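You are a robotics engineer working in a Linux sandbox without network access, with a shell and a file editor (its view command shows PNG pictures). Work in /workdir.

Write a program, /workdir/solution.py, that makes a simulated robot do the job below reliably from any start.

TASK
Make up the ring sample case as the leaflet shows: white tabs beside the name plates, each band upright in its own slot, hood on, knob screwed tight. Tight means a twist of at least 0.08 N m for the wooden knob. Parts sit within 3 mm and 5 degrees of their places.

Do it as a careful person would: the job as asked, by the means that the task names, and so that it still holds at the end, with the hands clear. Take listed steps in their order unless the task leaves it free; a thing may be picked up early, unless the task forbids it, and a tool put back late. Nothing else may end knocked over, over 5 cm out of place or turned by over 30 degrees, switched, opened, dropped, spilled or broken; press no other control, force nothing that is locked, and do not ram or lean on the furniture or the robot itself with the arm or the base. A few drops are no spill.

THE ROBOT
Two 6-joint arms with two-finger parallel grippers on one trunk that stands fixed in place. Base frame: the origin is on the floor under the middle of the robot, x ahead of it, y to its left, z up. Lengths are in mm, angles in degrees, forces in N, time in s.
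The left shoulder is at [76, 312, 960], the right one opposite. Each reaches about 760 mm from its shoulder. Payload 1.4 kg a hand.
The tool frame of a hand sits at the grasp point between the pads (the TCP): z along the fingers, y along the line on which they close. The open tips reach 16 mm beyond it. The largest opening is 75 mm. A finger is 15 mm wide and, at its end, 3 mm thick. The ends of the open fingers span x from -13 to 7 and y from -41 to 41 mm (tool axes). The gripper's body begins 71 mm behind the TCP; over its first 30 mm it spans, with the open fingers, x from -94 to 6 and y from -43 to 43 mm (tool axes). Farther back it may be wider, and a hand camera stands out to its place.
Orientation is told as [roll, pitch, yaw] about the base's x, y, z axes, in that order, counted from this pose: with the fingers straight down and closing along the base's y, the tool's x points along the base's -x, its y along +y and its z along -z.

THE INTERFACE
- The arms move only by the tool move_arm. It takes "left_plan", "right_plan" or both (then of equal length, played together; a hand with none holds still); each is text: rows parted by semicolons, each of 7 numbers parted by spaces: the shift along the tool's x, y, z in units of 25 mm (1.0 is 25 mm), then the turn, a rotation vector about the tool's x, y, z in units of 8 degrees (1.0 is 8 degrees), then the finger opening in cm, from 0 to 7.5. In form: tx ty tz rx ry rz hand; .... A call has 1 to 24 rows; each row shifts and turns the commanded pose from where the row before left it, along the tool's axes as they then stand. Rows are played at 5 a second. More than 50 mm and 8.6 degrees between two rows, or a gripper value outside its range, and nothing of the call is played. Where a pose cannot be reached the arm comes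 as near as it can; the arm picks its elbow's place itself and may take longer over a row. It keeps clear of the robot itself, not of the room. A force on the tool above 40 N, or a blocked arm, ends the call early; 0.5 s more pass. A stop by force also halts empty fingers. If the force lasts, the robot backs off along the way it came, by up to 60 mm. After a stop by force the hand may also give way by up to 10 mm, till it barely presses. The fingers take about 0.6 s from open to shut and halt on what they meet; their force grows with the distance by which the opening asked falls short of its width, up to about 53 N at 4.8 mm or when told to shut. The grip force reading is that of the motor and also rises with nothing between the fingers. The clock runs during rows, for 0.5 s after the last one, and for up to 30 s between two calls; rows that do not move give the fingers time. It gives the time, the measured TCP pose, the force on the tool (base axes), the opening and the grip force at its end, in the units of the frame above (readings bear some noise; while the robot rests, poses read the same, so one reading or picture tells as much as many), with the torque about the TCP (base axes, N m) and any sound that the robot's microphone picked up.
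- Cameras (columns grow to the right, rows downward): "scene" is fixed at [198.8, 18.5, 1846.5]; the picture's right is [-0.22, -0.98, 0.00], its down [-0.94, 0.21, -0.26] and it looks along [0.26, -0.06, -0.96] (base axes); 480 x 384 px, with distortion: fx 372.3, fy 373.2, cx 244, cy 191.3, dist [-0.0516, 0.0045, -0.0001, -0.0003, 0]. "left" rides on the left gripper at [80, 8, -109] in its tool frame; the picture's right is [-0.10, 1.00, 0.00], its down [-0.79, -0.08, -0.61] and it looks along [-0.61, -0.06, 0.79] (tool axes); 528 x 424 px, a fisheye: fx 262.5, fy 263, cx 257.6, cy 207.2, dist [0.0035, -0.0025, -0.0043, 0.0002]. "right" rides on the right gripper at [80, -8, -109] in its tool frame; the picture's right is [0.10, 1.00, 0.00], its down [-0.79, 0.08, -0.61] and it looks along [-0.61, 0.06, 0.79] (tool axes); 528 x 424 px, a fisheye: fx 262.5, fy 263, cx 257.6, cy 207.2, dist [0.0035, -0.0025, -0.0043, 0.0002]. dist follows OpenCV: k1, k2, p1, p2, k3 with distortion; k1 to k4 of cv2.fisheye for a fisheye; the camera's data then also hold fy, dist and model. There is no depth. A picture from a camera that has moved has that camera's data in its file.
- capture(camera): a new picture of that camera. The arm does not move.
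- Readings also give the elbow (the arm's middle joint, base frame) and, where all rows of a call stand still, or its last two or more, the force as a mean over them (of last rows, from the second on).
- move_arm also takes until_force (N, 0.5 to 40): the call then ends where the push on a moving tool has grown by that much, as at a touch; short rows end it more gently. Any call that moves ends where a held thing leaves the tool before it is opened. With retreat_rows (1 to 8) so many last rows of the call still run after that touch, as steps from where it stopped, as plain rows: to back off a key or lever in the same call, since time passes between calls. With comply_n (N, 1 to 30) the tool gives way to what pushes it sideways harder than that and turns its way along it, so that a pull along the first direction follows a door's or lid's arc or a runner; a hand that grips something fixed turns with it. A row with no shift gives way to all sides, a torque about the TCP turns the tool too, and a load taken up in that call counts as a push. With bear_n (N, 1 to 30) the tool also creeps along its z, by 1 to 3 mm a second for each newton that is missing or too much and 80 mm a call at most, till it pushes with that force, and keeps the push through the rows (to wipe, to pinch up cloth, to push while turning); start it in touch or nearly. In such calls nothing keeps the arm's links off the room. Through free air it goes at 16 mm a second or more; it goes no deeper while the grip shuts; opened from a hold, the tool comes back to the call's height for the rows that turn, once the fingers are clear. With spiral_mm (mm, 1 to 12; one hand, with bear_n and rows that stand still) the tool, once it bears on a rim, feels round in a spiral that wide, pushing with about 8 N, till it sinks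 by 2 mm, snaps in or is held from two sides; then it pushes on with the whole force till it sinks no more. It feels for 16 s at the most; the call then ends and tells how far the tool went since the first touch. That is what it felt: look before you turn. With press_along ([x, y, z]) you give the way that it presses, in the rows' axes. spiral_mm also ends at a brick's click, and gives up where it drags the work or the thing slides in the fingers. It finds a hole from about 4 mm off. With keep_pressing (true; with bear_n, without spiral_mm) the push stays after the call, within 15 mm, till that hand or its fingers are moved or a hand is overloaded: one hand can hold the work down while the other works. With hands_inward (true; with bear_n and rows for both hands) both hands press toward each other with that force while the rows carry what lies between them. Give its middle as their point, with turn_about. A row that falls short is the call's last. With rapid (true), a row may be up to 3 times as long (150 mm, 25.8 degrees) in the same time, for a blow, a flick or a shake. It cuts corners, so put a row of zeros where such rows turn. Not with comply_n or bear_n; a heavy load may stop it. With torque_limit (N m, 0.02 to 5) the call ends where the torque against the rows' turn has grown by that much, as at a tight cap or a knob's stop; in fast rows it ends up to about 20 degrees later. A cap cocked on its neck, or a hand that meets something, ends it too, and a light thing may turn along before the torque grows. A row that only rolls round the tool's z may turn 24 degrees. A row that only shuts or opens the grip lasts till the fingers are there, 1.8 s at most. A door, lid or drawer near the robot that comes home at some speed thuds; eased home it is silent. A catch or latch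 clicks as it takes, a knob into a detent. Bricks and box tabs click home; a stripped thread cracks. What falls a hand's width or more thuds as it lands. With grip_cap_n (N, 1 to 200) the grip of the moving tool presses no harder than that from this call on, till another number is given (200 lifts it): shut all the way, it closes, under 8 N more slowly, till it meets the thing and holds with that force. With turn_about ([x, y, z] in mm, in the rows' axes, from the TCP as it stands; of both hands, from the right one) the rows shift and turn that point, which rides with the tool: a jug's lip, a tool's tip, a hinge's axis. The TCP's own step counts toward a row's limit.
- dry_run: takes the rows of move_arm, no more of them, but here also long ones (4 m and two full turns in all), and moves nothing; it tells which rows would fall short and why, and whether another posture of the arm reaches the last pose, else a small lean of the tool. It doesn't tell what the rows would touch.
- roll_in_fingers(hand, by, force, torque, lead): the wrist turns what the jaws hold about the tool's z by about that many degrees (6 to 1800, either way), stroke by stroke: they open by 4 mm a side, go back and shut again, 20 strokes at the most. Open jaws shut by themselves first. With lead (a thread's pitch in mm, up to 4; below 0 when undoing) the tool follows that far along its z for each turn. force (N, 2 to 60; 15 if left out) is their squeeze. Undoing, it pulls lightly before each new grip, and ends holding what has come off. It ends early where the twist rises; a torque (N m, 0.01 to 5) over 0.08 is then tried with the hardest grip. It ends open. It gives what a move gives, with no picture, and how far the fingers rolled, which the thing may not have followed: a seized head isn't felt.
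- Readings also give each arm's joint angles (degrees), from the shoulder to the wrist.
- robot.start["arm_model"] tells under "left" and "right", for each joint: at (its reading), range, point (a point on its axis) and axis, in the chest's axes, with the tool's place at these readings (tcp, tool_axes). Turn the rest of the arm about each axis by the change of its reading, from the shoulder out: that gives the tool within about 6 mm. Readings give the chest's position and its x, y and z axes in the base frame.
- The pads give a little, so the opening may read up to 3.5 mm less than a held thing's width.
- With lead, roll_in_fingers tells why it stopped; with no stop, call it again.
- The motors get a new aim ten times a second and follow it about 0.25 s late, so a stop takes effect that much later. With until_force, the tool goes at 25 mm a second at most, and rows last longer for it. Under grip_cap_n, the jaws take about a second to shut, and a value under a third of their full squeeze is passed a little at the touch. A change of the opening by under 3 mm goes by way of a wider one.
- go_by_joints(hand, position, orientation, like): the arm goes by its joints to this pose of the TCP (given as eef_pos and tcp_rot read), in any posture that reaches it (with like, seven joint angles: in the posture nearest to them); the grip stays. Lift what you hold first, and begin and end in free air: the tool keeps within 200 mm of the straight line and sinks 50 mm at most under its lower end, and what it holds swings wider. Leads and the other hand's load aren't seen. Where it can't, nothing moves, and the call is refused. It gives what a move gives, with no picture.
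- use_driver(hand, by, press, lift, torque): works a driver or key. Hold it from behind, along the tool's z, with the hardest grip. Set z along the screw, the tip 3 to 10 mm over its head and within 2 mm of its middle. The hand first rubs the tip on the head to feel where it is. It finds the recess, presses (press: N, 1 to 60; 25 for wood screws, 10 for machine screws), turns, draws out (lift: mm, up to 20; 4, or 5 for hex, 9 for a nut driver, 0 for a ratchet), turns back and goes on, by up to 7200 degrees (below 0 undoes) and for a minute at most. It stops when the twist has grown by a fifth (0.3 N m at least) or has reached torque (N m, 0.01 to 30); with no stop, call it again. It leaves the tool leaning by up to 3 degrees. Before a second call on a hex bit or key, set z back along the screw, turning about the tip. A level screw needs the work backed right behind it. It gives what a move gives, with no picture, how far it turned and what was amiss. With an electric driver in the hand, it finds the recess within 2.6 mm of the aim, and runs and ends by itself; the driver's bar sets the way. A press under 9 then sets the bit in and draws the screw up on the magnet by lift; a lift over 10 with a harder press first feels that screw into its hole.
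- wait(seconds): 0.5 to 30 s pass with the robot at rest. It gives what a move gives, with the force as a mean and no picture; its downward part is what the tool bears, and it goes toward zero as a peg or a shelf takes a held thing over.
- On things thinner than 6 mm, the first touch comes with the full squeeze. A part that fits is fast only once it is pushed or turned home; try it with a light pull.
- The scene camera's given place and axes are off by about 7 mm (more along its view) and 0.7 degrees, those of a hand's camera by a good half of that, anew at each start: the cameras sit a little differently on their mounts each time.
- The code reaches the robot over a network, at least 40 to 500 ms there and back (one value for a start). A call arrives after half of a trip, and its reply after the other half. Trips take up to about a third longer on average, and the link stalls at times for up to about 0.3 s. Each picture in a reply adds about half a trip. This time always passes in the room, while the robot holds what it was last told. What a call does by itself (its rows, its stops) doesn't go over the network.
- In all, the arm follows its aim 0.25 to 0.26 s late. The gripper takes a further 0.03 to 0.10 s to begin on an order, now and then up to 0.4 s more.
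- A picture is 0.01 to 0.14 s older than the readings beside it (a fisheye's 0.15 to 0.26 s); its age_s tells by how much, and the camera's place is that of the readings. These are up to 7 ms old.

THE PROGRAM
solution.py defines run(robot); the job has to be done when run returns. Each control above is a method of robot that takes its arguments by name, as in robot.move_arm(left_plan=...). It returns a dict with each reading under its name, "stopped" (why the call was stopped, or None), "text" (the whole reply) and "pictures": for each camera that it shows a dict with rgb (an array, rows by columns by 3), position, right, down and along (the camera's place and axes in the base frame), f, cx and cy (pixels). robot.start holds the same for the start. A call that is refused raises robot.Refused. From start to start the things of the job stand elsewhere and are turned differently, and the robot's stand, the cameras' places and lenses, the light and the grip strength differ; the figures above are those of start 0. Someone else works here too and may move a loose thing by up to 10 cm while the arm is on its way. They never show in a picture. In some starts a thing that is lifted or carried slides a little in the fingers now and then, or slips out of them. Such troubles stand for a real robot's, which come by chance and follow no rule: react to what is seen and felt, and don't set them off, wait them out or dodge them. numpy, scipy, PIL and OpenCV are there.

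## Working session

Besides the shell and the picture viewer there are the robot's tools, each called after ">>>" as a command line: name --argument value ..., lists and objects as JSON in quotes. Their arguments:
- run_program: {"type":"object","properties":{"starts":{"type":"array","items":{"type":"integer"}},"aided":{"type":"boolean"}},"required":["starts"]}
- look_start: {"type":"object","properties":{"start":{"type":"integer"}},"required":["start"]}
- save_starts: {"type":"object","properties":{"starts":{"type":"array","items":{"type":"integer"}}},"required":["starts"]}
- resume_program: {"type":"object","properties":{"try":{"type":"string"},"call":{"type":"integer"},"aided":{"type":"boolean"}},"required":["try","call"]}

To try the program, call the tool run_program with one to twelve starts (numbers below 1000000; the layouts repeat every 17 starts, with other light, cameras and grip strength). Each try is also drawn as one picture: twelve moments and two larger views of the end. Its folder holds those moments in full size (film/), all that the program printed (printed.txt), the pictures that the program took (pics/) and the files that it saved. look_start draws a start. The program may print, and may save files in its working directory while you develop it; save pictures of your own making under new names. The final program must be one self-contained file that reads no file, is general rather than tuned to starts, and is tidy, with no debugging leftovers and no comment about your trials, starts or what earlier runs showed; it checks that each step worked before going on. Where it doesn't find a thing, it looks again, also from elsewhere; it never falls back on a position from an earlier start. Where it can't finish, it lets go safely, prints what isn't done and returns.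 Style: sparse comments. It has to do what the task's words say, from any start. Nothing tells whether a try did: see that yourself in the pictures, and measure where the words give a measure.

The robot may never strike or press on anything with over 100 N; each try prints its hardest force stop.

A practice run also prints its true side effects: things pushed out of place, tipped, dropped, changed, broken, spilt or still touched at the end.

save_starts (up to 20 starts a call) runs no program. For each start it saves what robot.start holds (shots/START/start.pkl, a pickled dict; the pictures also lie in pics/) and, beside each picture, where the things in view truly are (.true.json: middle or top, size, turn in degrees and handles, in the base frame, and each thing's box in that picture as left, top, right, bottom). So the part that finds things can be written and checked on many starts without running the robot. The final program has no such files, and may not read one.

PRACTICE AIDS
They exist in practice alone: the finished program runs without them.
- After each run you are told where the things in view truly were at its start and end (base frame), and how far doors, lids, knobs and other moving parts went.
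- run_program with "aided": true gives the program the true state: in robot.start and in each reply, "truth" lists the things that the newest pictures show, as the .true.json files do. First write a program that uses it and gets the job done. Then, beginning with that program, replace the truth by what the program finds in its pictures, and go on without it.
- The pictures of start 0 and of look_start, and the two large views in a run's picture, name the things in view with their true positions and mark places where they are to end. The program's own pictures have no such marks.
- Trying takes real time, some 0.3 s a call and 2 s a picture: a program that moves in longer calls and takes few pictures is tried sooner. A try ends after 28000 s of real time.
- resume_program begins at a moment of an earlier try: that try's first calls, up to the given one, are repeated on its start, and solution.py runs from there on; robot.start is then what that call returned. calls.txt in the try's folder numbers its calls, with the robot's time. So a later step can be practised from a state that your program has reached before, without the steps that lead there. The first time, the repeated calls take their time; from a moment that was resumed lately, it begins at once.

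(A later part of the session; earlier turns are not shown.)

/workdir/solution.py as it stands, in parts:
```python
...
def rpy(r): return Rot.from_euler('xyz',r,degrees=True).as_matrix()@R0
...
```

>>> run_program --starts '[0]' --aided true

```text
start 0: the program ran to its end; ended at 36 s after 24 calls; force stops 0; side effects: none; picture: runs/003_start0/film.png
truly, at the start (base frame, mm): wooden case base middle [467.0, 6.0, 750.0], turned -86.0 degrees; blue velvet bar middle [401.0, 269.0, 750.0], turned -102.0 degrees; rose gold name plate middle [579.0, -316.0, 760.0], turned -91.0 degrees; medium rose gold band middle [601.0, 366.0, 756.0], turned -100.0 degrees; wide rose gold band middle [539.0, 259.0, 756.0], turned -100.0 degrees; red velvet bar middle [342.0, 375.0, 750.0], turned -89.0 degrees; yellow gold name plate middle [581.0, -220.0, 760.0], turned -91.0 degrees; medium yellow gold band middle [550.0, 316.0, 756.0], turned -100.0 degrees; wide yellow gold band middle [518.0, 380.0, 756.0], turned -100.0 degrees; green velvet bar middle [750.0, 341.0, 750.0], turned 106.0 degrees; white gold name plate middle [580.0, -268.0, 760.0], turned -91.0 degrees; medium white gold band middle [498.0, 266.0, 756.0], turned -100.0 degrees; wide white gold band middle [591.0, 309.0, 756.0], turned -100.0 degrees; clear hood middle [430.0, -240.0, 768.0], turned -104.0 degrees; wooden knob middle [560.0, -156.0, 752.0], turned -70.0 degrees; pink box middle [408.0, -510.0, 752.0], turned -96.0 degrees
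truly, at the end (base frame, mm): wooden case base middle [467.0, 6.0, 750.0], turned -86.0 degrees; blue velvet bar middle [401.0, 269.0, 750.0], turned -102.0 degrees; rose gold name plate middle [579.0, -316.0, 760.0], turned -91.0 degrees; medium rose gold band middle [601.0, 366.0, 756.0], turned -100.0 degrees; wide rose gold band middle [539.0, 259.0, 756.0], turned -100.0 degrees; red velvet bar middle [342.0, 375.0, 750.0], turned -89.0 degrees; yellow gold name plate middle [581.0, -220.0, 760.0], turned -91.0 degrees; medium yellow gold band middle [550.0, 316.0, 756.0], turned -100.0 degrees; wide yellow gold band middle [518.0, 380.0, 756.0], turned -100.0 degrees; green velvet bar middle [750.0, 341.0, 750.0], turned 106.0 degrees; white gold name plate middle [580.0, -268.0, 760.0], turned -91.0 degrees; medium white gold band middle [498.0, 266.0, 756.0], turned -100.0 degrees; wide white gold band middle [591.0, 309.0, 756.0], turned -100.0 degrees; clear hood middle [430.0, -240.0, 768.0], turned -104.0 degrees; wooden knob middle [560.0, -156.0, 752.0], turned -70.0 degrees; pink box middle [408.0, -510.0, 752.0], turned -96.0 degrees
{'name': 'wide yellow gold band', 'centre': [518.0, 380.0, 756.0], 'size': [21.0, 21.0, 8.0], 'yaw': -100.0, 'tilt': 90, 'foot_top_z': [743.0, 769.0]}, {'name': 'green velvet bar', 'centre': [750.0, 341.0, 750.0], 'size': [120.0, 30.0, 20.0], 'yaw': 106.0, 'tilt': 0, 'foot_top_z': [740.0, 760.0]}, {'name': 'white gold name plate', 'centre': [580.0, -268.0, 760.0], 'size': [30.0, 4.0, 28.0], 'yaw': -91.0, 'tilt': 0, 'foot_top_z': [746.0, 774.0]}, {'name': 'medium white gold band', 'centre': [498.0, 266.0, 756.0], 'size': [21.0, 21.0, 6.0], 'yaw': -100.0, 'tilt': 90, 'foot_top_z': [743.0, 769.0]}, {'name': 'wide white gold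 band', 'centre': [591.0, 309.0, 756.0], 'size': [21.0, 21.0, 8.0], 'yaw': -100.0, 'tilt': 90, 'foot_top_z': [743.0, 769.0]}, {'name': 'clear hood', 'centre': [430.0, -240.0, 768.0], 'size': [186.0, 156.0, 57.0], 'yaw': -104.0, 'tilt': 0, 'foot_top_z': [740.0, 797.0]}]
left cmd [400. 270. 800.] [  0.   0. -12.] got [398.8, 271.5, 808.5] [-0.2, 0.6, -9.7] [0.7, -0.4, 1.2] [5.3, 34.6, 0.0, 100.0, 46.1, 89.8, -4.4] None [] 6.9
left cmd [400. 270. 800.] [   0.    0. -102.] got [396.8, 272.5, 795.4] [-1.3, -0.2, -98.9] [3.9, -0.4, -1.8] [12.0, 28.4, 0.0, 113.8, 39.2, 89.8, -86.9] None [] 10.8
left cmd [550. 316. 830.] [   0.    0. -100.] got [556.5, 312.1, 837.0] [2.8, 0.3, -99.7] [-7.3, 1.1, 0.3] [3.6, 52.7, 0.0, 60.9, 63.6, 90.0, -96.0] None [] 13.4
left cmd [550. 316. 800.] [  0.   0. -10.] got [546.6, 314.8, 804.3] [-0.1, 0.2, -18.9] [1.1, 0.5, -0.2] [0.0, 79.2, 0.0, 16.6, 84.4, 90.0, -18.9] None [] 17.3
left cmd [467.   6. 830.] [0. 0. 0.] got [426.6, 19.2, 838.6] [-1.3, -1.4, -9.1] [-7.6, 3.5, -0.3] [34.9, 57.4, 0.0, 51.5, 69.3, 89.4, 25.7] None [] 21.0
left cmd [467.   6. 830.] [ 0. 20.  0.] got [425.6, 18.9, 831.3] [0.5, 5.7, -7.3] [-4.0, 2.8, -0.1] [34.3, 71.6, 0.0, 27.0, 86.7, 87.9, 26.9] None [] 22.8
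left cmd [467.   6. 830.] [  0.   0. -86.] got [416.2, 26.9, 819.1] [10.5, 0.0, -91.5] [3.8, -3.2, -0.9] [44.2, 45.3, 0.0, 79.4, 47.6, 97.1, -47.7] None [] 26.7
left cmd [600. 100. 900.] [  0. -25.   0.] got [537.9, 99.7, 906.4] [1.8, -34.3, -11.3] [-1.5, 0.7, -2.8] [24.8, 35.7, 0.0, 78.0, 33.0, 99.3, 11.3] None [] 30.6
left cmd [600.   0. 900.] [  0. -25.   0.] got [535.7, -2.1, 934.9] [-1.2, -39.0, -8.4] [-7.4, 5.4, -1.3] [35.4, 43.7, 0.0, 60.0, 40.1, 105.5, 21.4] None [] 32.9
left cmd [600. -80. 900.] [  0. -25.   0.] got [528.8, -82.1, 940.4] [-2.4, -40.0, -7.6] [-4.1, 3.9, 1.0] [42.6, 64.3, 0.0, 20.6, 59.4, 109.5, 27.8] None [] 35.0
```

```bash
cd /workdir; ls -R runs/003_start0; cut -c1-600 runs/003_start0/printed.txt; cat runs/003_start0/calls.txt | cut -c1-300; python3 - <<'E'
import pickle
L=pickle.load(open('runs/003_start0/log.pkl','rb'))
for o in L:
    print([l for l in o['text'].split('\n') if not l.startswith(('left_','right_','chest'))])
E
```

```text
runs/003_start0:
calls.txt
film
film.png
log.pkl
pics
printed.txt
solution.py

runs/003_start0/film:
00_0s.png
01_5s.png
02_5s.png
03_11s.png
04_11s.png
05_17s.png
06_17s.png
07_23s.png
08_23s.png
09_31s.png
10_31s.png
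11_36s.png

runs/003_start0/pics:
000_left.json
000_left.png
000_right.json
000_right.png
000_scene.json
000_scene.png
004_left.json
004_left.png
007_left.json
007_left.png
010_left.json
010_left.png
012_left.json
012_left.png
015_left.json
015_left.png
017_left.json
017_left.png
020_left.json
020_left.png
022_left.json
022_left.png
025_left.json
025_left.png
027_left.json
027_left.png
029_left.json
029_left.png
/workdir/runs/003_start0 ['.link', 'solution.py', 'printed.txt', 'pics'] 3.13.15 (main, Aug  5 2026, 12:25:43) [GCC 15.3.0] ['Refused', '__class__', '__delattr__', '__dict__', '__dir__', '__doc__', '__eq__', '__firstlineno__', '__format__', '__ge__', '__getattr__', '__getattribute__', '__getstate__', '__gt__', '__hash__', '__init__', '__init_subclass__', '__le__', '__lt__', '__module__', '__ne__', '__new__', '__reduce__', '__reduce_ex__', '__repr__', '__setattr__', '__sizeof__', '__static_attributes__', '__str__', '__subclasshook__', '__weakref__', '_answer', '_n', 'start']
[{'name': 'wooden case base', 'centre': [467.0, 6.0, 750.0], 'size': [200.0, 172.0, 20.0], 'yaw': -86.0, 'tilt': 0, 'foot_top_z': [740.0, 760.0]}, {'name': 'blue velvet bar', 'centre': [401.0, 269.0, 750.0], 'size': [120.0, 30.0, 20.0], 'yaw': -102.0, 'tilt': 0, 'foot_top_z': [740.0, 760.0]}, {'name': 'rose gold name plate', 'centre': [579.0, -316.0, 760.0], 'size': [30.0, 4.0, 28.0], 'yaw': -91.0, 'tilt': 0, 'foot_top_z': [746.0, 774.0]}, {'name': 'medium rose gold band', 'centre': [601.0, 366.0, 756.0], 'size': [21.0, 21.0, 6.0], 'yaw': -100.0, 'tilt': 90, 'foot_top_z': [743.0, 769.0]}, {'na
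left cmd [256.1 474.1 956.3] [0.2 0.9 0.5] got [255.9, 474.2, 956.3] [0.2, 0.9, 0.5] [0.1, -0.7, -0.3] [-35.6, 6.2, 0.0, 103.6, 70.8, 90.7, -35.1] None [] 0.9
time: 0.9
left_eef_pos: [255.9, 474.2, 956.3]
left_tcp_rot: [0.2, 0.9, 0.5]
left_contact_force: [0.1, -0.7, -0.3]
left_mean force: [-0.05, 0.01, 0.04]
left_moment: [0.0, -0.01, 0.01]
left_finger_gap: 75.0
left_finger_force: 0.0
left_joint angles: [-35.6, 6.2, 0.0, 103.6, 70.8, 90.7, -35.1]
left_elbow: [98.8, 328.1, 1222.2]
right_eef_pos: [267.8, -452.8, 956.2]
right_tcp_rot: [0.2, 1.0, -0.5]
right_contact_force: [0.3, -0.1, -0.6]
right_mean force: [-0.08, 0.04, -0.09]
right_moment: [0.03, -0.01, 0.0]
right_finger_gap: 75.0
right_finger_force: 0.1
right_joint angles: [-31.1, 6.1, 0.0, 103.8, 71.1, 90.3, -30.7]
right_elbow: [100.9, -325.1, 1223.0]
left joints allow a turn about the tool's z of: [80.0, -160.0]
chest position: [-0.0, 0.1, 960.0]
chest axes: [[1.0, 0.0, 0.0], [0.0, 1.0, 0.0], [0.0, 0.0, 1.0]]
dict_keys(['stopped', 'text', 'time', 'left_eef_pos', 'left_tcp_rot', 'left_contact_force', 'left_mean force', 'left_moment', 'left_finger_gap', 'left_finger_force', 'left_joint angles', 'left_elbow', 'right_eef_pos', 'right_tcp_rot', 'right_contact_force', 'right_mean force', 'right_moment', 'right_finger_gap', 'right_finger_force', 'right_joint angles', 'right_elbow', "left joints allow a turn about the tool's z of", 'chest position', 'chest axes', 'truth', 'pictures'])
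left cmd [256.1 474.1 956.3] [0.2 0.9 0.5] got [255.9, 474.2, 956.3] [0.2, 0.9, 0.5] [0.0, 0.0, -0.6] [-35.6, 6.2, 0.0, 103.6, 70.8, 90.7, -35.1] None [] 2.0
left cmd [400. 270. 850.] [0. 0. 0.] got [392.3, 273.6, 851.3] [-0.1, 0.9, -1.2] [-5.1, 0.6, -0.9] [4.1, 29.3, 0.0, 97.7, 53.9, 89.8, 2.9] None [] 4.9
taken dict_keys(['stopped', 'text', 'taken', 'truth', 'pictures']) [{'name': 'wooden case base', 'centre': [467.0, 6.0, 750.0], 'size': [200.0, 172.0, 20.0], 'yaw': -86.0, 'tilt': 0, 'foot_top_z': [740.0, 760.0]}, {'name': 'blue velvet bar', 'centre': [401.0, 269.0, 750.0], 'size': [120.0, 30.0, 20.0], 'yaw': -102.0, 'tilt': 0, 'foot_top_z': [740.0, 760.0]}, {'name': 'rose gold name plate', 'centre': [579.0, -316.0, 760.0], 'size': [30.0, 4.0, 28.0], 'yaw': -91.0, 'tilt': 0, 'foot_top_z': [746.0, 774.0]}, {'name': 'narrow rose gold band', 'centre': [508.0, 323.0, 756.0], 'size': [21.0, 21.0, 3
left cmd [400. 270. 800.] [  0.   0. -12.] got [398.8, 271.5, 808.5] [-0.2, 0.6, -9.7] [0.7, -0.4, 1.2] [5.3, 34.6, 0.0, 100.0, 46.1, 89.8, -4.4] None [] 6.9
left cmd [400. 270. 800.] [   0.    0. -102.] got [396.8, 272.5, 795.4] [-1.3, -0.2, -98.9] [3.9, -0.4, -1.8] [12.0, 28.4, 0.0, 113.8, 39.2, 89.8, -86.9] None [] 10.8
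left cmd [550. 316. 830.] [   0.    0. -100.] got [556.5, 312.1, 837.0] [2.8, 0.3, -99.7] [-7.3, 1.1, 0.3] [3.6, 52.7, 0.0, 60.9, 63.6, 90.0, -96.0] None [] 13.4
left cmd [550. 316. 800.] [  0.   0. -10.] got [546.6, 314.8, 804.3] [-0.1, 0.2, -18.9] [1.1, 0.5, -0.2] [0.0, 79.2, 0.0, 16.6, 84.4, 90.0, -18.9] None [] 17.3
left cmd [467.   6. 830.] [0. 0. 0.] got [426.6, 19.2, 838.6] [-1.3, -1.4, -9.1] [-7.6, 3.5, -0.3] [34.9, 57.4, 0.0, 51.5, 69.3, 89.4, 25.7] None [] 21.0
left cmd [467.   6. 830.] [ 0. 20.  0.] got [425.6, 18.9, 831.3] [0.5, 5.7, -7.3] [-4.0, 2.8, -0.1] [34.3, 71.6, 0.0, 27.0, 86.7, 87.9, 26.9] None [] 22.8
left cmd [467.   6. 830.] [  0.   0. -86.] got [416.2, 26.9, 819.1] [10.5, 0.0, -91.5] [3.8, -3.2, -0.9] [44.2, 45.3, 0.0, 79.4, 47.6, 97.1, -47.7] None [] 26.7
left cmd [600. 100. 900.] [  0. -25.   0.] got [537.9, 99.7, 906.4] [1.8, -34.3, -11.3] [-1.5, 0.7, -2.8] [24.8, 35.7, 0.0, 78.0, 33.0, 99.3, 11.3] None [] 30.6
left cmd [600.   0. 900.] [  0. -25.   0.] got [535.7, -2.1, 934.9] [-1.2, -39.0, -8.4] [-7.4, 5.4, -1.3] [35.4, 43.7, 0.0, 60.0, 40.1, 105.5, 21.4] None [] 32.9
left cmd [600. -80. 900.] [  0. -25.   0.] got [528.8, -82.1, 940.4] [-2.4, -40.0, -7.6] [-4.1, 3.9, 1.0] [42.6, 64.3, 0.0, 20.6, 59.4, 109.5, 27.8] None [] 35.0
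1 0.9 s move_arm
2 2.0 s move_arm
3 4.9 s move_arm
4 5.3 s capture
5 6.9 s move_arm
6 7.3 s capture
7 10.8 s move_arm
8 11.2 s capture
9 13.4 s move_arm
10 13.8 s capture
11 17.3 s move_arm
12 17.7 s capture
13 21.0 s move_arm
14 21.4 s capture
15 22.8 s move_arm
16 23.3 s capture
17 26.7 s move_arm
18 27.0 s capture
19 30.6 s move_arm
20 31.0 s capture
21 32.9 s move_arm
22 33.3 s capture
23 35.0 s move_arm
24 35.4 s capture
['time: 0.9', "left joints allow a turn about the tool's z of: [80.0, -160.0]"]
['time: 2.0', "left joints allow a turn about the tool's z of: [80.0, -160.0]"]
['time: 4.9', "left joints allow a turn about the tool's z of: [120.0, -110.0]"]
['taken']
['time: 6.9', "left joints allow a turn about the tool's z of: [110.0, -130.0]"]
['taken']
['time: 10.8', "left joints allow a turn about the tool's z of: [20.0, -220.0]"]
['taken']
['time: 13.4', "left joints allow a turn about the tool's z of: [20.0, -60.0]"]
['taken']
['time: 17.3', 'left hand out of reach, approached as far as the arm can: row 12 (row 12: joint 4 at its end (1 is at the shoulder); short by 3.0 mm and 8.0 degrees)', "left joints allow a turn about the tool's z of: [0.0, 0.0]"]
['taken']
['time: 21.0', "left joints allow a turn about the tool's z of: [150.0, -90.0]"]
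['taken']
['time: 22.8', 'left hand out of reach, approached as far as the arm can: row 2 (row 2: joint 4 at its end (1 is at the shoulder); short by 1.0 mm and 6.0 degrees)', "left joints allow a turn about the tool's z of: [0.0, -90.0]"]
['taken']
['time: 26.7', "left joints allow a turn about the tool's z of: [60.0, -170.0]"]
['taken']
['time: 30.6', "left joints allow a turn about the tool's z of: [130.0, -100.0]"]
['taken']
['time: 32.9', "left joints allow a turn about the tool's z of: [140.0, -90.0]"]
['taken']
['time: 35.0', "left hand out of reach, approached as far as the arm can: row 3 (row 3: the arm can't take that pose from this posture; short by 5.0 mm and 0.0 degrees)", "left joints allow a turn about the tool's z of: [0.0, -10.0]"]
['taken']
```

View /workdir/runs/003_start0/film.png

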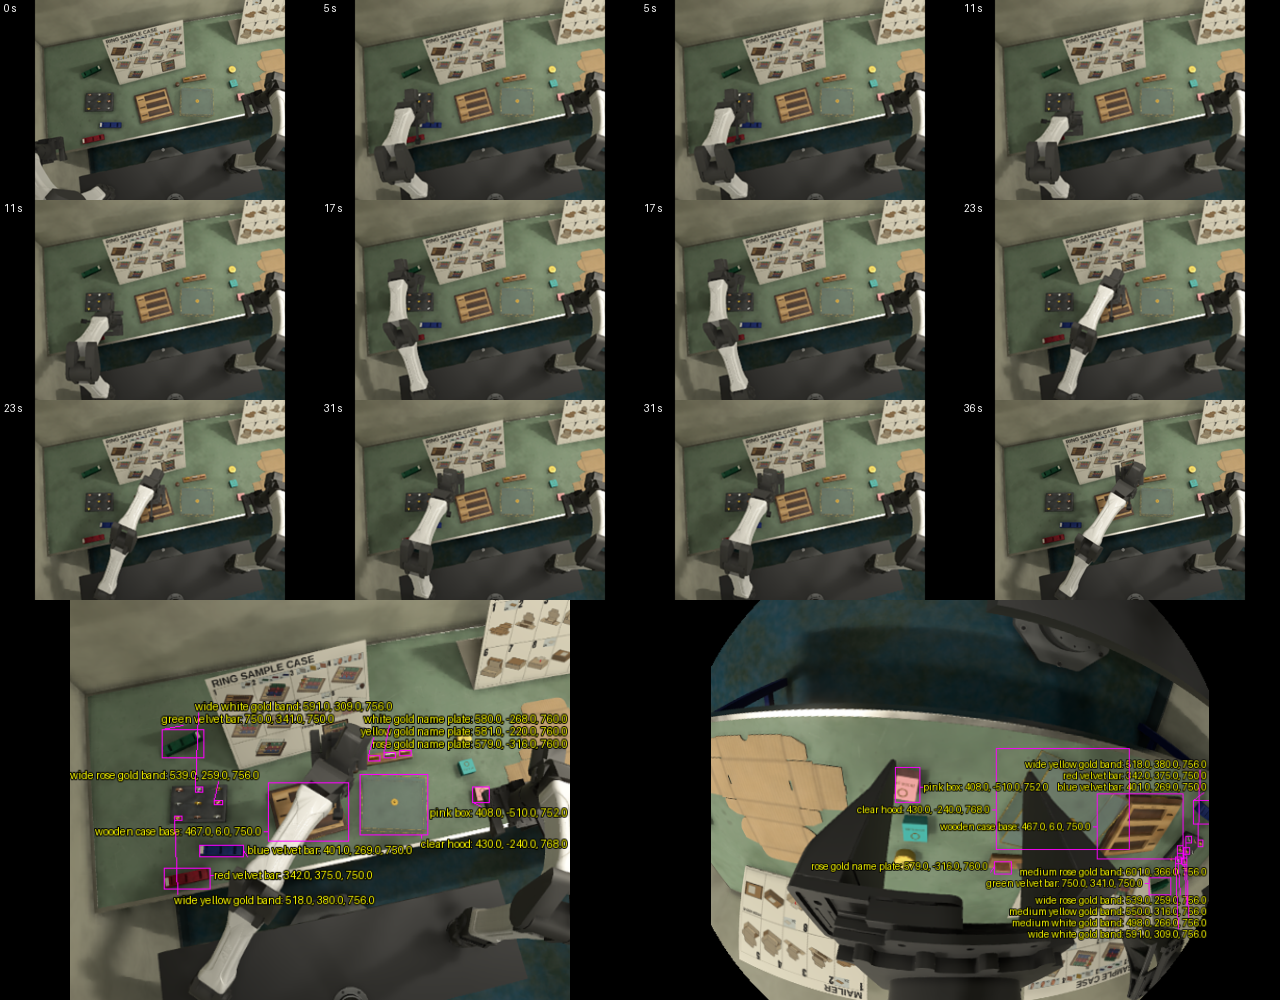

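```bash
cd /workdir; cat > dev/mm.py <<'E'
import sys,cv2,numpy as np,os
# usage: mm.py out cols scale [crop=x0,y0,x1,y1] [rot] files
out=sys.argv[1];cols=int(sys.argv[2]);sc=float(sys.argv[3]);fs=sys.argv[4:]
crop=None;rot=False
while fs[0].startswith('crop=') or fs[0]=='rot':
    if fs[0]=='rot': rot=True
    else: crop=[int(v) for v in fs[0][5:].split(',')]
    fs=fs[1:]
ims=[]
for f in fs:
    im=cv2.imread(f)
    if crop: im=im[crop[1]:crop[3],crop[0]:crop[2]]
    if rot: im=im[::-1,::-1]
    im=cv2.resize(im,None,fx=sc,fy=sc,interpolation=cv2.INTER_CUBIC if sc>=1 else cv2.INTER_AREA)
    cv2.putText(im,os.path.basename(f)[:-4],(5,15),0,0.5,(0,255,255),1)
    ims.append(im)
H=max(i.shape[0] for i in ims);W=max(i.shape[1] for i in ims)
ims=[np.pad(i,((0,H-i.shape[0]),(0,W-i.shape[1]),(0,0))) for i in ims]
while len(ims)%cols: ims.append(ims[0]*0)
cv2.imwrite(out,np.vstack([np.hstack(ims[i:i+cols]) for i in range(0,len(ims),cols)]))
E
cd runs/003_start0/pics; python3 /workdir/dev/mm.py /workdir/dev/a.png 3 1 rot 007_left.png 010_left.png 012_left.png 015_left.png 017_left.png 022_left.png 025_left.png 027_left.png 029_left.png
```

```text
(no output)
```

View /workdir/dev/a.png

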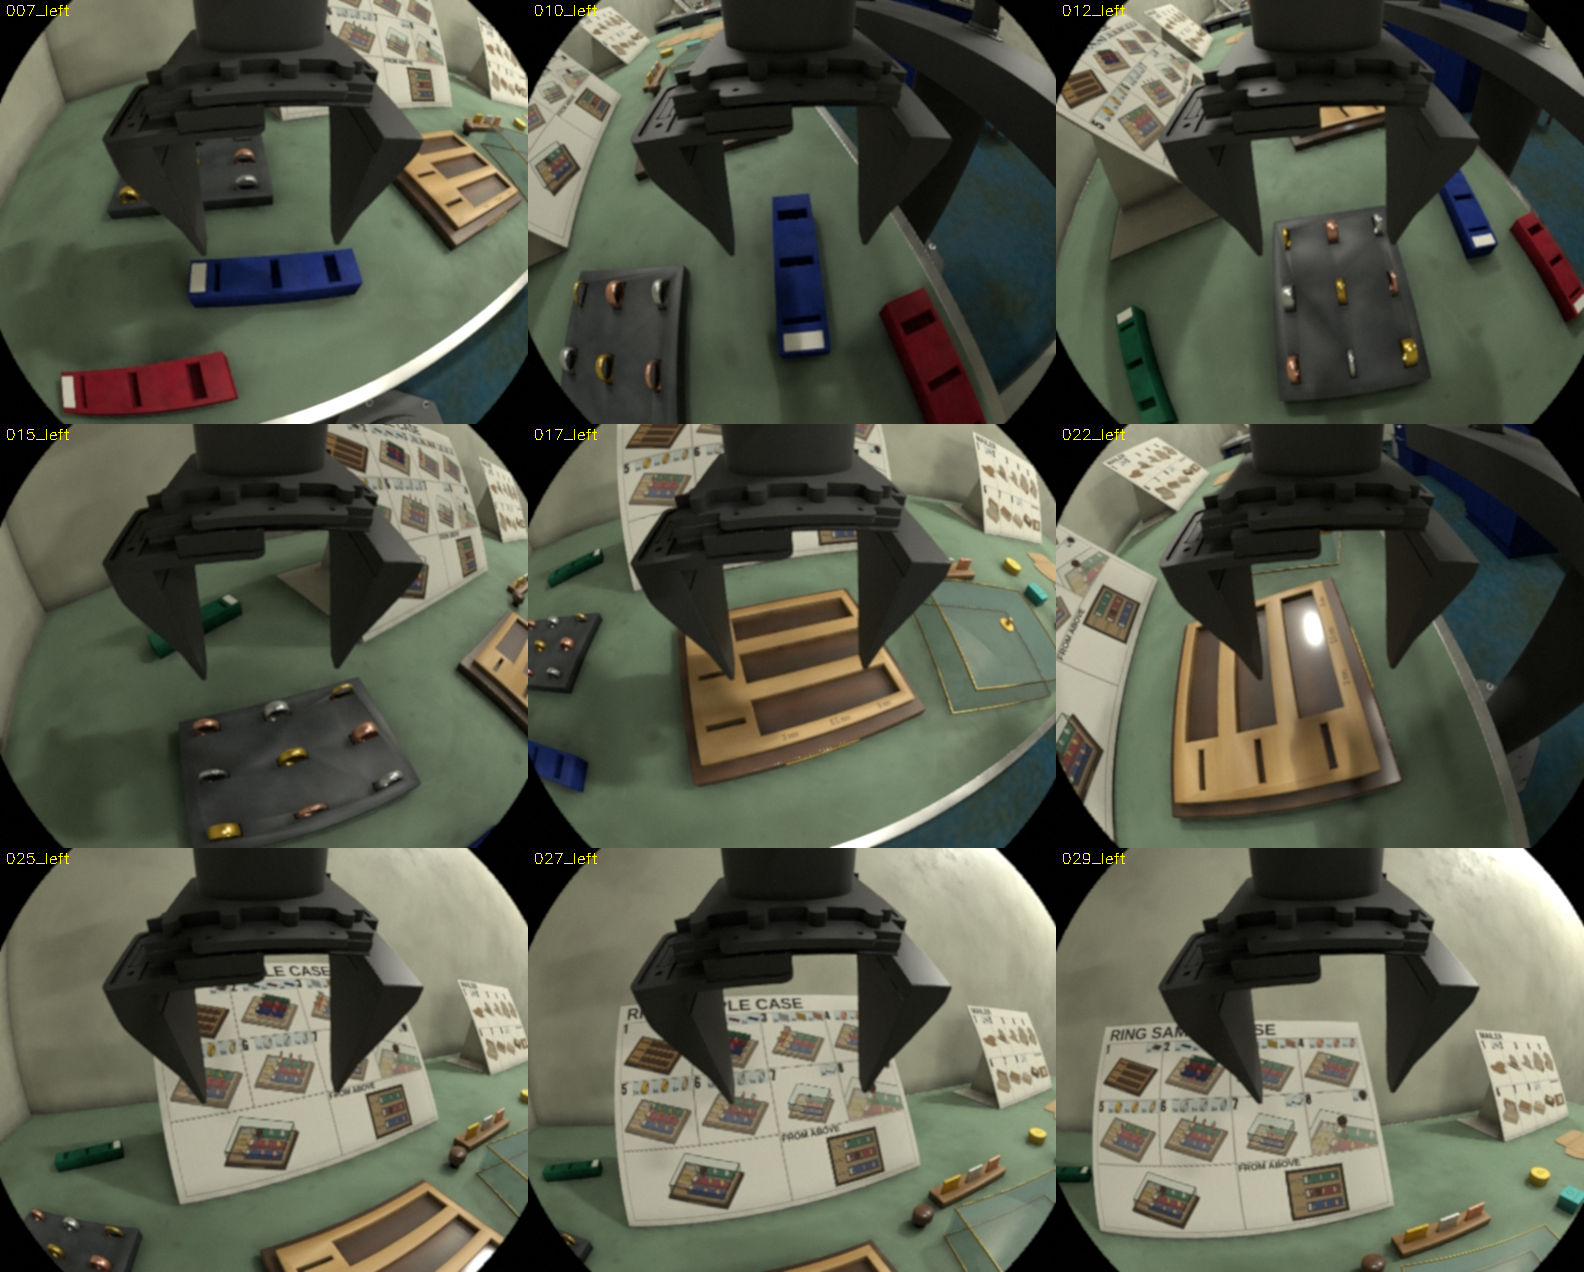

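```bash
cd /workdir; cat > dev/k1.py <<'E'
import pickle, numpy as np
from scipy.spatial.transform import Rotation as Rot
np.set_printoptions(precision=3,suppress=True,linewidth=200)
def rod(a,t):
    return Rot.from_rotvec(np.array(a)/np.linalg.norm(a)*t).as_matrix()
for h in ('left','right'):
  P=[];A=[];T=[];C=[]
  for s in range(17):
    d=pickle.load(open(f'shots/{s}/start.pkl','rb'))
    m=d['arm_model'][h]
    # bring to reference q = [0,0,0,90,90,90,0]
    qr=np.array([0,0,0,90,90,90,0.])
    R=np.eye(3);t=np.zeros(3);pp=[];aa=[]
    for j in (0,1,3,4,5,6):
        p=np.array(m['point'][j]);a=np.array(m['axis'][j])
        pp.append(R@p+t);aa.append(R@a)
        Rj=rod(a,np.radians(qr[j]-m['at'][j]));t=t+R@(p-Rj@p);R=R@Rj
    P.append(pp+[R@m['tcp']+t]);A.append(aa+list((R@np.array(m['tool_axes']).T).T))
    pic=d['pictures'][h]
    Rt=np.array(m['tool_axes']).T
    Rc=np.array([pic['right'],pic['down'],pic['along']]).T
    print(h,s,d['chest position'],d['chest axes'][0],Rt.T@(pic['position']-d[h+'_eef_pos']),Rot.from_matrix(Rt.T@Rc).as_rotvec(degrees=True),pic['f'],pic['fy'],pic['cx'],pic['cy'],pic['dist'],pic['rgb'].shape, d[h+'_eef_pos'])
  print(np.mean(P,0),np.std(P,0).max(1));print(np.mean(A,0),np.std(A,0).max(1))
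for s in range(17):
    d=pickle.load(open(f'shots/{s}/start.pkl','rb'));p=d['pictures']['scene'];print(s,p['position'],p['along'],p['f'],p['rgb'].shape,p['model'])
E
python3 dev/k1.py
```

```text
left 0 [-0.0, 0.1, 960.0] [1.0, -0.0002, 0.0] [  79.955    6.133 -110.063] [-28.374 -31.33   91.814] 262.5 263.0 257.6 207.2 [ 0.004 -0.003 -0.004  0.   ] (424, 528, 3) [256.1, 474.1, 956.3]
left 1 [0.0, -0.1, 960.0] [1.0, -0.0002, 0.0] [  80.423    9.696 -109.774] [-28.389 -31.397  91.828] 262.5 263.0 257.6 207.2 [ 0.004 -0.003 -0.004  0.   ] (424, 528, 3) [275.7, 445.5, 956.6]
left 2 [0.0, 0.1, 960.0] [1.0, -0.0002, 0.0] [  78.86     8.19  -109.662] [-28.393 -31.392  91.767] 262.5 263.0 257.6 207.2 [ 0.004 -0.003 -0.004  0.   ] (424, 528, 3) [260.1, 470.0, 994.2]
left 3 [0.1, -0.0, 960.1] [1.0, -0.0002, 0.0] [  80.5      6.31  -109.855] [-28.353 -31.317  91.699] 262.5 263.0 257.6 207.2 [ 0.004 -0.003 -0.004  0.   ] (424, 528, 3) [271.1, 448.5, 956.4]
left 4 [-0.2, 0.0, 959.8] [1.0, -0.0002, 0.0] [  79.856    9.427 -109.895] [-28.459 -31.328  91.762] 262.5 263.0 257.6 207.2 [ 0.004 -0.003 -0.004  0.   ] (424, 528, 3) [268.7, 453.8, 995.0]
left 5 [0.1, -0.1, 960.0] [1.0, -0.0002, 0.0] [  80.397    6.712 -109.654] [-28.428 -31.328  91.795] 262.5 263.0 257.6 207.2 [ 0.004 -0.003 -0.004  0.   ] (424, 528, 3) [255.6, 475.7, 1008.5]
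left 6 [0.1, 0.2, 959.9] [1.0, -0.0002, 0.0] [  81.382    7.57  -109.775] [-28.458 -31.299  91.852] 262.5 263.0 257.6 207.2 [ 0.004 -0.003 -0.004  0.   ] (424, 528, 3) [301.7, 308.8, 1006.8]
left 7 [0.2, -0.0, 960.1] [1.0, -0.0002, 0.0] [  79.166    6.274 -109.799] [-28.436 -31.287  91.849] 262.5 263.0 257.6 207.2 [ 0.004 -0.003 -0.004  0.   ] (424, 528, 3) [336.3, 208.3, 958.5]
left 8 [-0.0, 0.0, 959.9] [1.0, -0.0002, 0.0] [  81.362    8.76  -109.736] [-28.375 -31.311  91.737] 262.5 263.0 257.6 207.2 [ 0.004 -0.003 -0.004  0.   ] (424, 528, 3) [224.9, 504.9, 1021.1]
left 9 [-0.1, -0.1, 960.1] [1.0, -0.0002, 0.0] [  80.792    9.753 -110.138] [-28.479 -31.407  91.774] 262.5 263.0 257.6 207.2 [ 0.004 -0.003 -0.004  0.   ] (424, 528, 3) [279.0, 434.1, 978.1]
left 10 [0.1, -0.1, 959.7] [1.0, -0.0002, 0.0] [  79.267    9.089 -109.629] [-28.382 -31.321  91.757] 262.5 263.0 257.6 207.2 [ 0.004 -0.003 -0.004  0.   ] (424, 528, 3) [262.2, 464.9, 956.0]
left 11 [0.1, 0.2, 960.1] [1.0, -0.0002, 0.0] [  81.497    8.43  -109.996] [-28.467 -31.341  91.767] 262.5 263.0 257.6 207.2 [ 0.004 -0.003 -0.004  0.   ] (424, 528, 3) [299.0, 551.8, 957.6]
left 12 [-0.1, -0.1, 960.1] [1.0, -0.0002, 0.0] [  81.6      7.523 -109.674] [-28.448 -31.381  91.799] 262.5 263.0 257.6 207.2 [ 0.004 -0.003 -0.004  0.   ] (424, 528, 3) [309.8, 124.7, 958.9]
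left 13 [0.0, 0.1, 959.9] [1.0, -0.0002, 0.0] [  81.062    6.42  -109.718] [-28.425 -31.412  91.719] 262.5 263.0 257.6 207.2 [ 0.004 -0.003 -0.004  0.   ] (424, 528, 3) [274.5, 447.4, 1009.4]
left 14 [-0.1, -0.0, 960.0] [1.0, -0.0002, 0.0] [  78.483    8.767 -109.826] [-28.438 -31.413  91.807] 262.5 263.0 257.6 207.2 [ 0.004 -0.003 -0.004  0.   ] (424, 528, 3) [319.8, 87.8, 959.1]
left 15 [0.2, -0.2, 959.9] [1.0, -0.0002, 0.0] [  79.707    9.043 -109.704] [-28.419 -31.344  91.863] 262.5 263.0 257.6 207.2 [ 0.004 -0.003 -0.004  0.   ] (424, 528, 3) [287.4, 425.3, 956.3]
left 16 [-0.1, 0.0, 959.9] [1.0, 0.0, 0.0] [  80.693    9.407 -109.75 ] [-28.39  -31.424  91.829] 262.5 263.0 257.6 207.2 [ 0.004 -0.003 -0.004  0.   ] (424, 528, 3) [262.0, 470.1, 1000.2]
[[ 60.    300.    -40.9  ]
 [ 79.996 299.968  -0.   ]
 [ 80.01  299.982 263.995]
 [324.992 299.979 323.999]
 [364.51  299.984 250.01 ]
 [325.014 299.994 214.704]
 [281.016 299.99   83.695]] [0.    0.028 0.034 0.035 0.029 0.038 0.043]
[[ 0.  0. -1.]
 [ 0.  1.  0.]
 [ 0.  1. -0.]
 [ 0.  1.  0.]
 [ 1. -0. -0.]
 [ 0.  0.  1.]
 [-1.  0.  0.]
 [ 0.  1. -0.]
 [-0. -0. -1.]] [0. 0. 0. 0. 0. 0. 0. 0. 0.]
right 0 [-0.0, 0.1, 960.0] [1.0, -0.0002, 0.0] [  80.326   -7.275 -110.382] [-30.506 -27.686  81.129] 262.5 263.0 257.6 207.2 [ 0.004 -0.003 -0.004  0.   ] (424, 528, 3) [267.7, -453.0, 956.2]
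right 1 [0.0, -0.1, 960.0] [1.0, -0.0002, 0.0] [  80.11    -7.998 -110.696] [-30.505 -27.722  81.144] 262.5 263.0 257.6 207.2 [ 0.004 -0.003 -0.004  0.   ] (424, 528, 3) [346.9, -187.9, 958.3]
right 2 [0.0, 0.1, 960.0] [1.0, -0.0002, 0.0] [  79.95    -7.891 -110.209] [-30.518 -27.72   81.119] 262.5 263.0 257.6 207.2 [ 0.004 -0.003 -0.004  0.   ] (424, 528, 3) [311.7, -115.8, 999.1]
right 3 [0.1, -0.0, 960.1] [1.0, -0.0002, 0.0] [  80.189   -7.479 -110.621] [-30.489 -27.66   81.036] 262.5 263.0 257.6 207.2 [ 0.004 -0.003 -0.004  0.   ] (424, 528, 3) [307.8, -125.1, 982.4]
right 4 [-0.2, 0.0, 959.8] [1.0, -0.0002, 0.0] [  79.984   -8.217 -110.282] [-30.581 -27.676  81.113] 262.5 263.0 257.6 207.2 [ 0.004 -0.003 -0.004  0.   ] (424, 528, 3) [307.2, -126.1, 990.8]
right 5 [0.1, -0.1, 960.0] [1.0, -0.0002, 0.0] [  80.021   -7.585 -110.179] [-30.54  -27.699  81.14 ] 262.5 263.0 257.6 207.2 [ 0.004 -0.003 -0.004  0.   ] (424, 528, 3) [311.4, -114.8, 959.3]
right 6 [0.1, 0.2, 959.9] [1.0, -0.0002, 0.0] [  79.888   -7.795 -110.142] [-30.584 -27.655  81.165] 262.5 263.0 257.6 207.2 [ 0.004 -0.003 -0.004  0.   ] (424, 528, 3) [269.8, 1.1, 959.6]
right 7 [0.2, -0.0, 960.1] [1.0, -0.0002, 0.0] [  80.407   -7.669 -110.697] [-30.576 -27.649  81.186] 262.5 263.0 257.6 207.2 [ 0.004 -0.003 -0.004  0.   ] (424, 528, 3) [268.8, -72.6, 1015.4]
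right 8 [-0.0, 0.0, 959.9] [1.0, -0.0002, 0.0] [  79.716   -7.866 -110.441] [-30.483 -27.633  81.104] 262.5 263.0 257.6 207.2 [ 0.004 -0.003 -0.004  0.   ] (424, 528, 3) [268.6, -35.6, 958.9]
right 9 [-0.1, -0.1, 960.1] [1.0, -0.0002, 0.0] [  79.763   -8.11  -110.378] [-30.583 -27.759  81.12 ] 262.5 263.0 257.6 207.2 [ 0.004 -0.003 -0.004  0.   ] (424, 528, 3) [295.8, -152.5, 989.7]
right 10 [0.1, -0.1, 959.7] [1.0, -0.0002, 0.0] [  80.067   -7.977 -110.237] [-30.508 -27.668  81.102] 262.5 263.0 257.6 207.2 [ 0.004 -0.003 -0.004  0.   ] (424, 528, 3) [353.0, -174.9, 959.1]
right 11 [0.1, 0.2, 960.1] [1.0, -0.0002, 0.0] [  79.807   -7.76  -110.563] [-30.592 -27.712  81.091] 262.5 263.0 257.6 207.2 [ 0.004 -0.003 -0.004  0.   ] (424, 528, 3) [264.8, -52.3, 1007.2]
right 12 [-0.1, -0.1, 960.1] [1.0, -0.0002, 0.0] [  80.041   -7.804 -110.441] [-30.555 -27.737  81.138] 262.5 263.0 257.6 207.2 [ 0.004 -0.003 -0.004  0.   ] (424, 528, 3) [305.2, -130.0, 958.6]
right 13 [0.0, 0.1, 959.9] [1.0, -0.0002, 0.0] [  80.156   -7.454 -110.503] [-30.543 -27.795  81.038] 262.5 263.0 257.6 207.2 [ 0.004 -0.003 -0.004  0.   ] (424, 528, 3) [331.1, -213.8, 957.0]
right 14 [-0.1, -0.0, 960.0] [1.0, -0.0002, 0.0] [  80.538   -7.933 -110.586] [-30.534 -27.759  81.149] 262.5 263.0 257.6 207.2 [ 0.004 -0.003 -0.004  0.   ] (424, 528, 3) [351.5, -176.9, 958.7]
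right 15 [0.2, -0.2, 959.9] [1.0, -0.0002, 0.0] [  79.745   -7.829 -109.867] [-30.53  -27.687  81.19 ] 262.5 263.0 257.6 207.2 [ 0.004 -0.003 -0.004  0.   ] (424, 528, 3) [291.6, -159.5, 985.2]
right 16 [-0.1, 0.0, 959.9] [1.0, 0.0, 0.0] [  79.773   -8.163 -110.473] [-30.515 -27.759  81.162] 262.5 263.0 257.6 207.2 [ 0.004 -0.003 -0.004  0.   ] (424, 528, 3) [318.1, -93.3, 959.3]
[[  60.    -300.     -40.9  ]
 [  79.999 -299.983   -0.   ]
 [  80.005 -299.982  263.994]
 [ 324.991 -299.967  323.991]
 [ 364.496 -300.01   250.004]
 [ 325.005 -299.996  214.695]
 [ 281.002 -299.996   83.694]] [0.    0.033 0.024 0.034 0.036 0.035 0.038]
[[ 0.  0.  1.]
 [-0.  1.  0.]
 [-0.  1. -0.]
 [-0.  1. -0.]
 [-1.  0. -0.]
 [ 0.  0. -1.]
 [-1. -0. -0.]
 [-0.  1.  0.]
 [ 0.  0. -1.]] [0. 0. 0. 0. 0. 0. 0. 0. 0.]
0 [ 198.8   18.5 1846.5] [ 0.256 -0.057 -0.965] 372.3 (384, 480, 3) radial
1 [ 231.8 -100.  1802. ] [ 0.199  0.135 -0.971] 376.7 (384, 480, 3) radial
2 [ 133.3  342.  1727. ] [ 0.214 -0.305 -0.928] 437.4 (384, 480, 3) radial
3 [ 219.2 -819.2 1125.9] [ 0.333  0.889 -0.315] 485.6 (384, 480, 3) radial
4 [ 233.   -98.9 1813.8] [ 0.268  0.134 -0.954] 439.0 (384, 480, 3) radial
5 [ 156.3 -754.6 1151.7] [ 0.33   0.877 -0.349] 481.7 (384, 480, 3) radial
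6 [  14.6   20.2 1476.5] [ 0.399  0.133 -0.907] 231.2 (384, 480, 3) radial
7 [  18.5    5.8 1477. ] [ 0.428  0.038 -0.903] 211.1 (384, 480, 3) radial
8 [  97.3  -67.2 2101.6] [ 0.256  0.212 -0.943] 490.8 (384, 480, 3) radial
9 [ 240.1   81.5 1835.3] [ 0.185 -0.057 -0.981] 490.8 (384, 480, 3) radial
10 [ 186.9  211.5 1772.6] [ 0.29  -0.166 -0.942] 420.6 (384, 480, 3) radial
11 [  40.9 -148.  2097.5] [ 0.34   0.167 -0.925] 490.8 (384, 480, 3) radial
12 [  99.4 -797.8 1115.2] [ 0.364  0.867 -0.342] 490.8 (384, 480, 3) radial
13 [ 109.9 -346.6 2072. ] [ 0.19   0.265 -0.945] 490.3 (384, 480, 3) radial
14 [ 128.6 -883.1 1110.2] [ 0.268  0.922 -0.278] 490.8 (384, 480, 3) radial
15 [ -22.5 -202.7 2103.8] [ 0.332  0.161 -0.929] 490.8 (384, 480, 3) radial
16 [ 162.7  -60.6 1763.3] [ 0.243  0.159 -0.957] 379.7 (384, 480, 3) radial
```

```bash
cd /workdir; mkdir -p src; cat > src/kin.py <<'E'
import cv2
import numpy as np
from scipy import ndimage, optimize
from scipy.spatial.transform import Rotation


# ---------------------------------------------------------------- geometry

def rot(axis, degrees):
    axis = np.asarray(axis, float)
    return cv2.Rodrigues(axis / np.linalg.norm(axis) * np.radians(degrees))[0]


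def rx(a):
    c, s = np.cos(np.radians(a)), np.sin(np.radians(a))
    return np.array([[1, 0, 0], [0, c, -s], [0, s, c]])


def ry(a):
    c, s = np.cos(np.radians(a)), np.sin(np.radians(a))
    return np.array([[c, 0, s], [0, 1, 0], [-s, 0, c]])


def rz(a):
    c, s = np.cos(np.radians(a)), np.sin(np.radians(a))
    return np.array([[c, -s, 0], [s, c, 0], [0, 0, 1]])


def pose(p=(0, 0, 0), R=None):
    T = np.eye(4)
    T[:3, 3] = p
    if R is not None:
        T[:3, :3] = R
    return T


def inv(T):
    return pose(-T[:3, :3].T @ T[:3, 3], T[:3, :3].T)


def apply(T, points):
    return np.asarray(points, float) @ T[:3, :3].T + T[:3, 3]


def rotvec(R):
    return Rotation.from_matrix(R).as_rotvec(degrees=True)


def from_rotvec(v):
    return cv2.Rodrigues(np.radians(np.asarray(v, float)))[0]


def wrap(a):
    return (a + 180.0) % 360.0 - 180.0


def heading(T):
    return np.degrees(np.arctan2(T[1, 0], T[0, 0]))


def shifted(T, d):
    return pose(T[:3, 3] + d, T[:3, :3])


def blend(A, B, t):
    R = A[:3, :3] @ from_rotvec(t * rotvec(A[:3, :3].T @ B[:3, :3]))
    return pose(A[:3, 3] + t * (B[:3, 3] - A[:3, 3]), R)


DOWN = np.diag([-1.0, 1.0, -1.0])
UP = np.array([0.0, 0.0, 1.0])


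def from_rpy(rpy):
    return rz(rpy[2]) @ ry(rpy[1]) @ rx(rpy[0]) @ DOWN


def to_rpy(R):
    return Rotation.from_matrix(R @ DOWN).as_euler("xyz", degrees=True)


# -------------------------------------------------------------- kinematics
# Joint vectors here have the same sense on both arms: slew, shoulder, elbow,
# wrist pitch, wrist lean, wrist roll.

SHOULDER = {"left": np.array([60.0, 300.0, 960.0]), "right": np.array([60.0, -300.0, 960.0])}
JOINT_SIGN = {"left": np.array([-1, 1, 1, 1, 1, 1]), "right": np.array([1, 1, 1, 1, -1, -1])}
JOINT_ZERO = np.array([0, 0, 0, 0, 90, 0])
Q_MIN = np.array([-148.0, -88, 2, -88, -88, -118])
Q_MAX = np.array([148.0, 118, 175, 88, 88, 118])
UPPER_ARM, FOREARM, WRIST = 264.0, float(np.hypot(245, 60)), 74.0
FOREARM_BEND = float(np.degrees(np.arctan2(60, 245)))
WRIST_TO_TCP = np.array([-44.0, 0.0, -166.3])


def chain(side, q):
    """Tool pose, and a point on the axis and the axis of each joint."""
    R0 = rz(q[0])
    p1 = SHOULDER[side] + 20 * R0[:, 0]
    p2 = p1 + UPPER_ARM * (R0 @ ry(q[1]))[:, 2]
    p3 = p2 + FOREARM * (R0 @ ry(q[1] + q[2] - FOREARM_BEND))[:, 2]
    R3 = R0 @ ry(q[1] + q[2] + q[3] - 180)
    p4 = p3 - WRIST * R3[:, 2]
    R5 = R3 @ rx(q[4]) @ rz(q[5])
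    points = np.array([SHOULDER[side], p1, p2, p3, p4, p4])
    axes = np.array([UP, R0[:, 1], R0[:, 1], R0[:, 1], R3[:, 0], R5[:, 2]])
    return pose(p4 + R5 @ WRIST_TO_TCP, R5 @ DOWN), points, axes


def forward(side, q):
    return chain(side, q)[0]


def inverse(side, T):
    """Elbow-up joint vector of a tool pose, or None beyond the arm's length."""
    R5 = T[:3, :3] @ DOWN
    w = T[:3, 3] - R5 @ WRIST_TO_TCP - SHOULDER[side]
    slew = np.degrees(np.arctan2(w[1], w[0]))
    M = rz(-slew) @ R5
    lean = np.degrees(np.arcsin(np.clip(-M[1, 2], -1, 1)))
    pitch = np.arctan2(M[0, 2], M[2, 2])
    roll = np.degrees(np.arctan2(M[1, 0], M[1, 1]))
    r = np.hypot(w[0], w[1]) - 20 + WRIST * np.sin(pitch)
    h = w[2] + WRIST * np.cos(pitch)
    c = (r * r + h * h - UPPER_ARM ** 2 - FOREARM ** 2) / (2 * UPPER_ARM * FOREARM)
    if abs(c) > 1:
        return None
    bend = np.arccos(c)
    shoulder = np.degrees(np.arctan2(r, h) - np.arctan2(FOREARM * np.sin(bend), UPPER_ARM + FOREARM * c))
    elbow = np.degrees(bend) + FOREARM_BEND
    return np.array([slew, shoulder, elbow, np.degrees(pitch) + 180 - shoulder - elbow, lean, roll])
E
cat > dev/exp_base.py <<'E'
import pickle, time
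np.set_printoptions(precision=2,suppress=True,linewidth=200)
LOG=[]
class XArm:
    def __init__(s,robot,h):
        s.r=robot; s.h=h; s.read(robot.start); s.C=s.T.copy(); s.g=7.5
    def read(s,o):
        s.o=o; s.T=pose(o[s.h+'_eef_pos'],from_rpy(o[s.h+'_tcp_rot']))
        s.qj=(np.delete(o[s.h+'_joint angles'],2)-JOINT_ZERO)*JOINT_SIGN[s.h]; s.q=inverse(s.h,s.T)
    def rows(s,Ts):
        rows=[]
        for T in Ts:
            D=inv(s.C)@T; s.C=T
            rows.append(' '.join('%.5f'%v for v in [*(D[:3,3]/25),*(rotvec(D[:3,:3])/8),s.g]))
        return rows
    def play(s,Ts,tag='',**kw):
        rows=s.rows(Ts)
        for i in range(0,len(rows),24):
            o=s.r.move_arm(**{s.h+'_plan':';'.join(rows[i:i+24])},**kw)
        s.done(o,tag); return o
    def done(s,o,tag):
        s.read(o); qc=inverse(s.h,s.C)
        print(tag,s.h,'t',o['time'],'qc',qc,'err',s.q-qc,'dp',s.T[:3,3]-s.C[:3,3],'F',o[s.h+'_contact_force'],o['stopped'],[l for l in o['text'].split('\n') if not l.startswith(('left_','right_','chest','time','left joints','right joints'))])
        LOG.append(dict(kind='move',tag=tag,h=s.h,C=s.C.copy(),qc=qc,q=s.q,qj=s.qj,o=o))
    def joints(s,q,g=None,tag='',speed=1,**kw):
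        if g is not None: s.g=g
        q0=inverse(s.h,s.C); n=1
        while True:
            Ts=[forward(s.h,q0+(q-q0)*k/n) for k in range(n+1)]
            if all(np.linalg.norm(a[:3,3]-b[:3,3])<35*speed and np.linalg.norm(rotvec(a[:3,:3].T@b[:3,:3]))<8*speed for a,b in zip(Ts,Ts[1:])): break
            n+=1
        return s.play(Ts[1:],tag,**kw)
    def go(s,p,rpy,**kw):
        q=inverse(s.h,pose(p,from_rpy(rpy)))
        if q is None or (q<Q_MIN+1).any() or (q>Q_MAX-1).any() or q[2]<25:
            print('unreachable',p,rpy,q); return None
        return s.joints(q,**kw)
    def snap(s,tag='',cam=None):
        o=s.r.capture(camera=cam or s.h)
        LOG.append(dict(kind='pic',tag=tag,h=s.h,cam=cam or s.h,T=s.T,q=s.q,qc=inverse(s.h,s.C),gap=s.o[s.h+'_finger_gap'],pic=o['pictures'][cam or s.h],truth=o.get('truth')))
def run(robot):
    try: main(robot)
    finally: pickle.dump(LOG,open('log.pkl','wb'))
E
cat > dev/e2.py <<'E'
def main(robot):
    L=XArm(robot,'left');R=XArm(robot,'right')
    print(L.q,L.qj,R.q,R.qj)
    o=robot.dry_run(left_plan='0 0 1 0 0 0 7.5'); print(o['text'],o.keys())
    o=robot.dry_run(left_plan='-20 0 1 0 0 0 7.5'); print(o['text'],o.keys())
    T=pose([400,200,850],from_rpy([0,0,-60]))
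    o=robot.go_by_joints(hand='left',position=[400,200,850],orientation=[0,0,-60]); L.C=T; L.done(o,'gbj')
    L.done(robot.wait(seconds=2),'wait')
    L.done(robot.wait(seconds=5),'wait')
    q0=inverse('left',T)
    q=q0.copy()
    for d in [0.5]*8+[-0.5]*12+[0.25]*16+[-4,4,-4,4,-8,8]:
        q=q+d*np.array([1,1,-1,1,1,1])
        L.joints(q,tag='step %.2f'%d)
    L.done(robot.wait(seconds=2),'wait')
    for p,r in [([520,100,900],[0,-30,0]),([680,130,900],[0,-45,0]),([680,60,900],[0,-45,-10]),([660,100,830],[0,-45,0]),([650,20,820],[0,-45,-10]),([700,120,970],[0,-50,0]),([700,40,970],[0,-50,-10]),([350,350,950],[0,0,0])]:
        if L.go(p,r): L.snap()
    for p,r in [([520,-150,900],[0,-30,0]),([700,-100,970],[0,-50,5]),([700,-30,970],[0,-50,10]),([680,-100,900],[0,-45,5]),([680,-30,900],[0,-45,10]),([640,-80,810],[0,-35,5]),
       ([580,-268,830],[0,-15,0]),([560,-156,810],[0,-20,10]),([570,-268,810],[0,0,90]),([430,-240,900],[0,0,0]),([430,-240,830],[0,0,0]),([430,-240,830],[0,-40,0])]:
        if R.go(p,r): R.snap()
    R.go([430,-240,900],[0,-40,0])
    for g in (5,3,2,1,0.3,0):
        R.go([430,-240,900],[0,-40,0],g=g); R.snap()
E
cat src/kin.py dev/exp_base.py dev/e2.py > solution.py
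```

```text
(no output)
```

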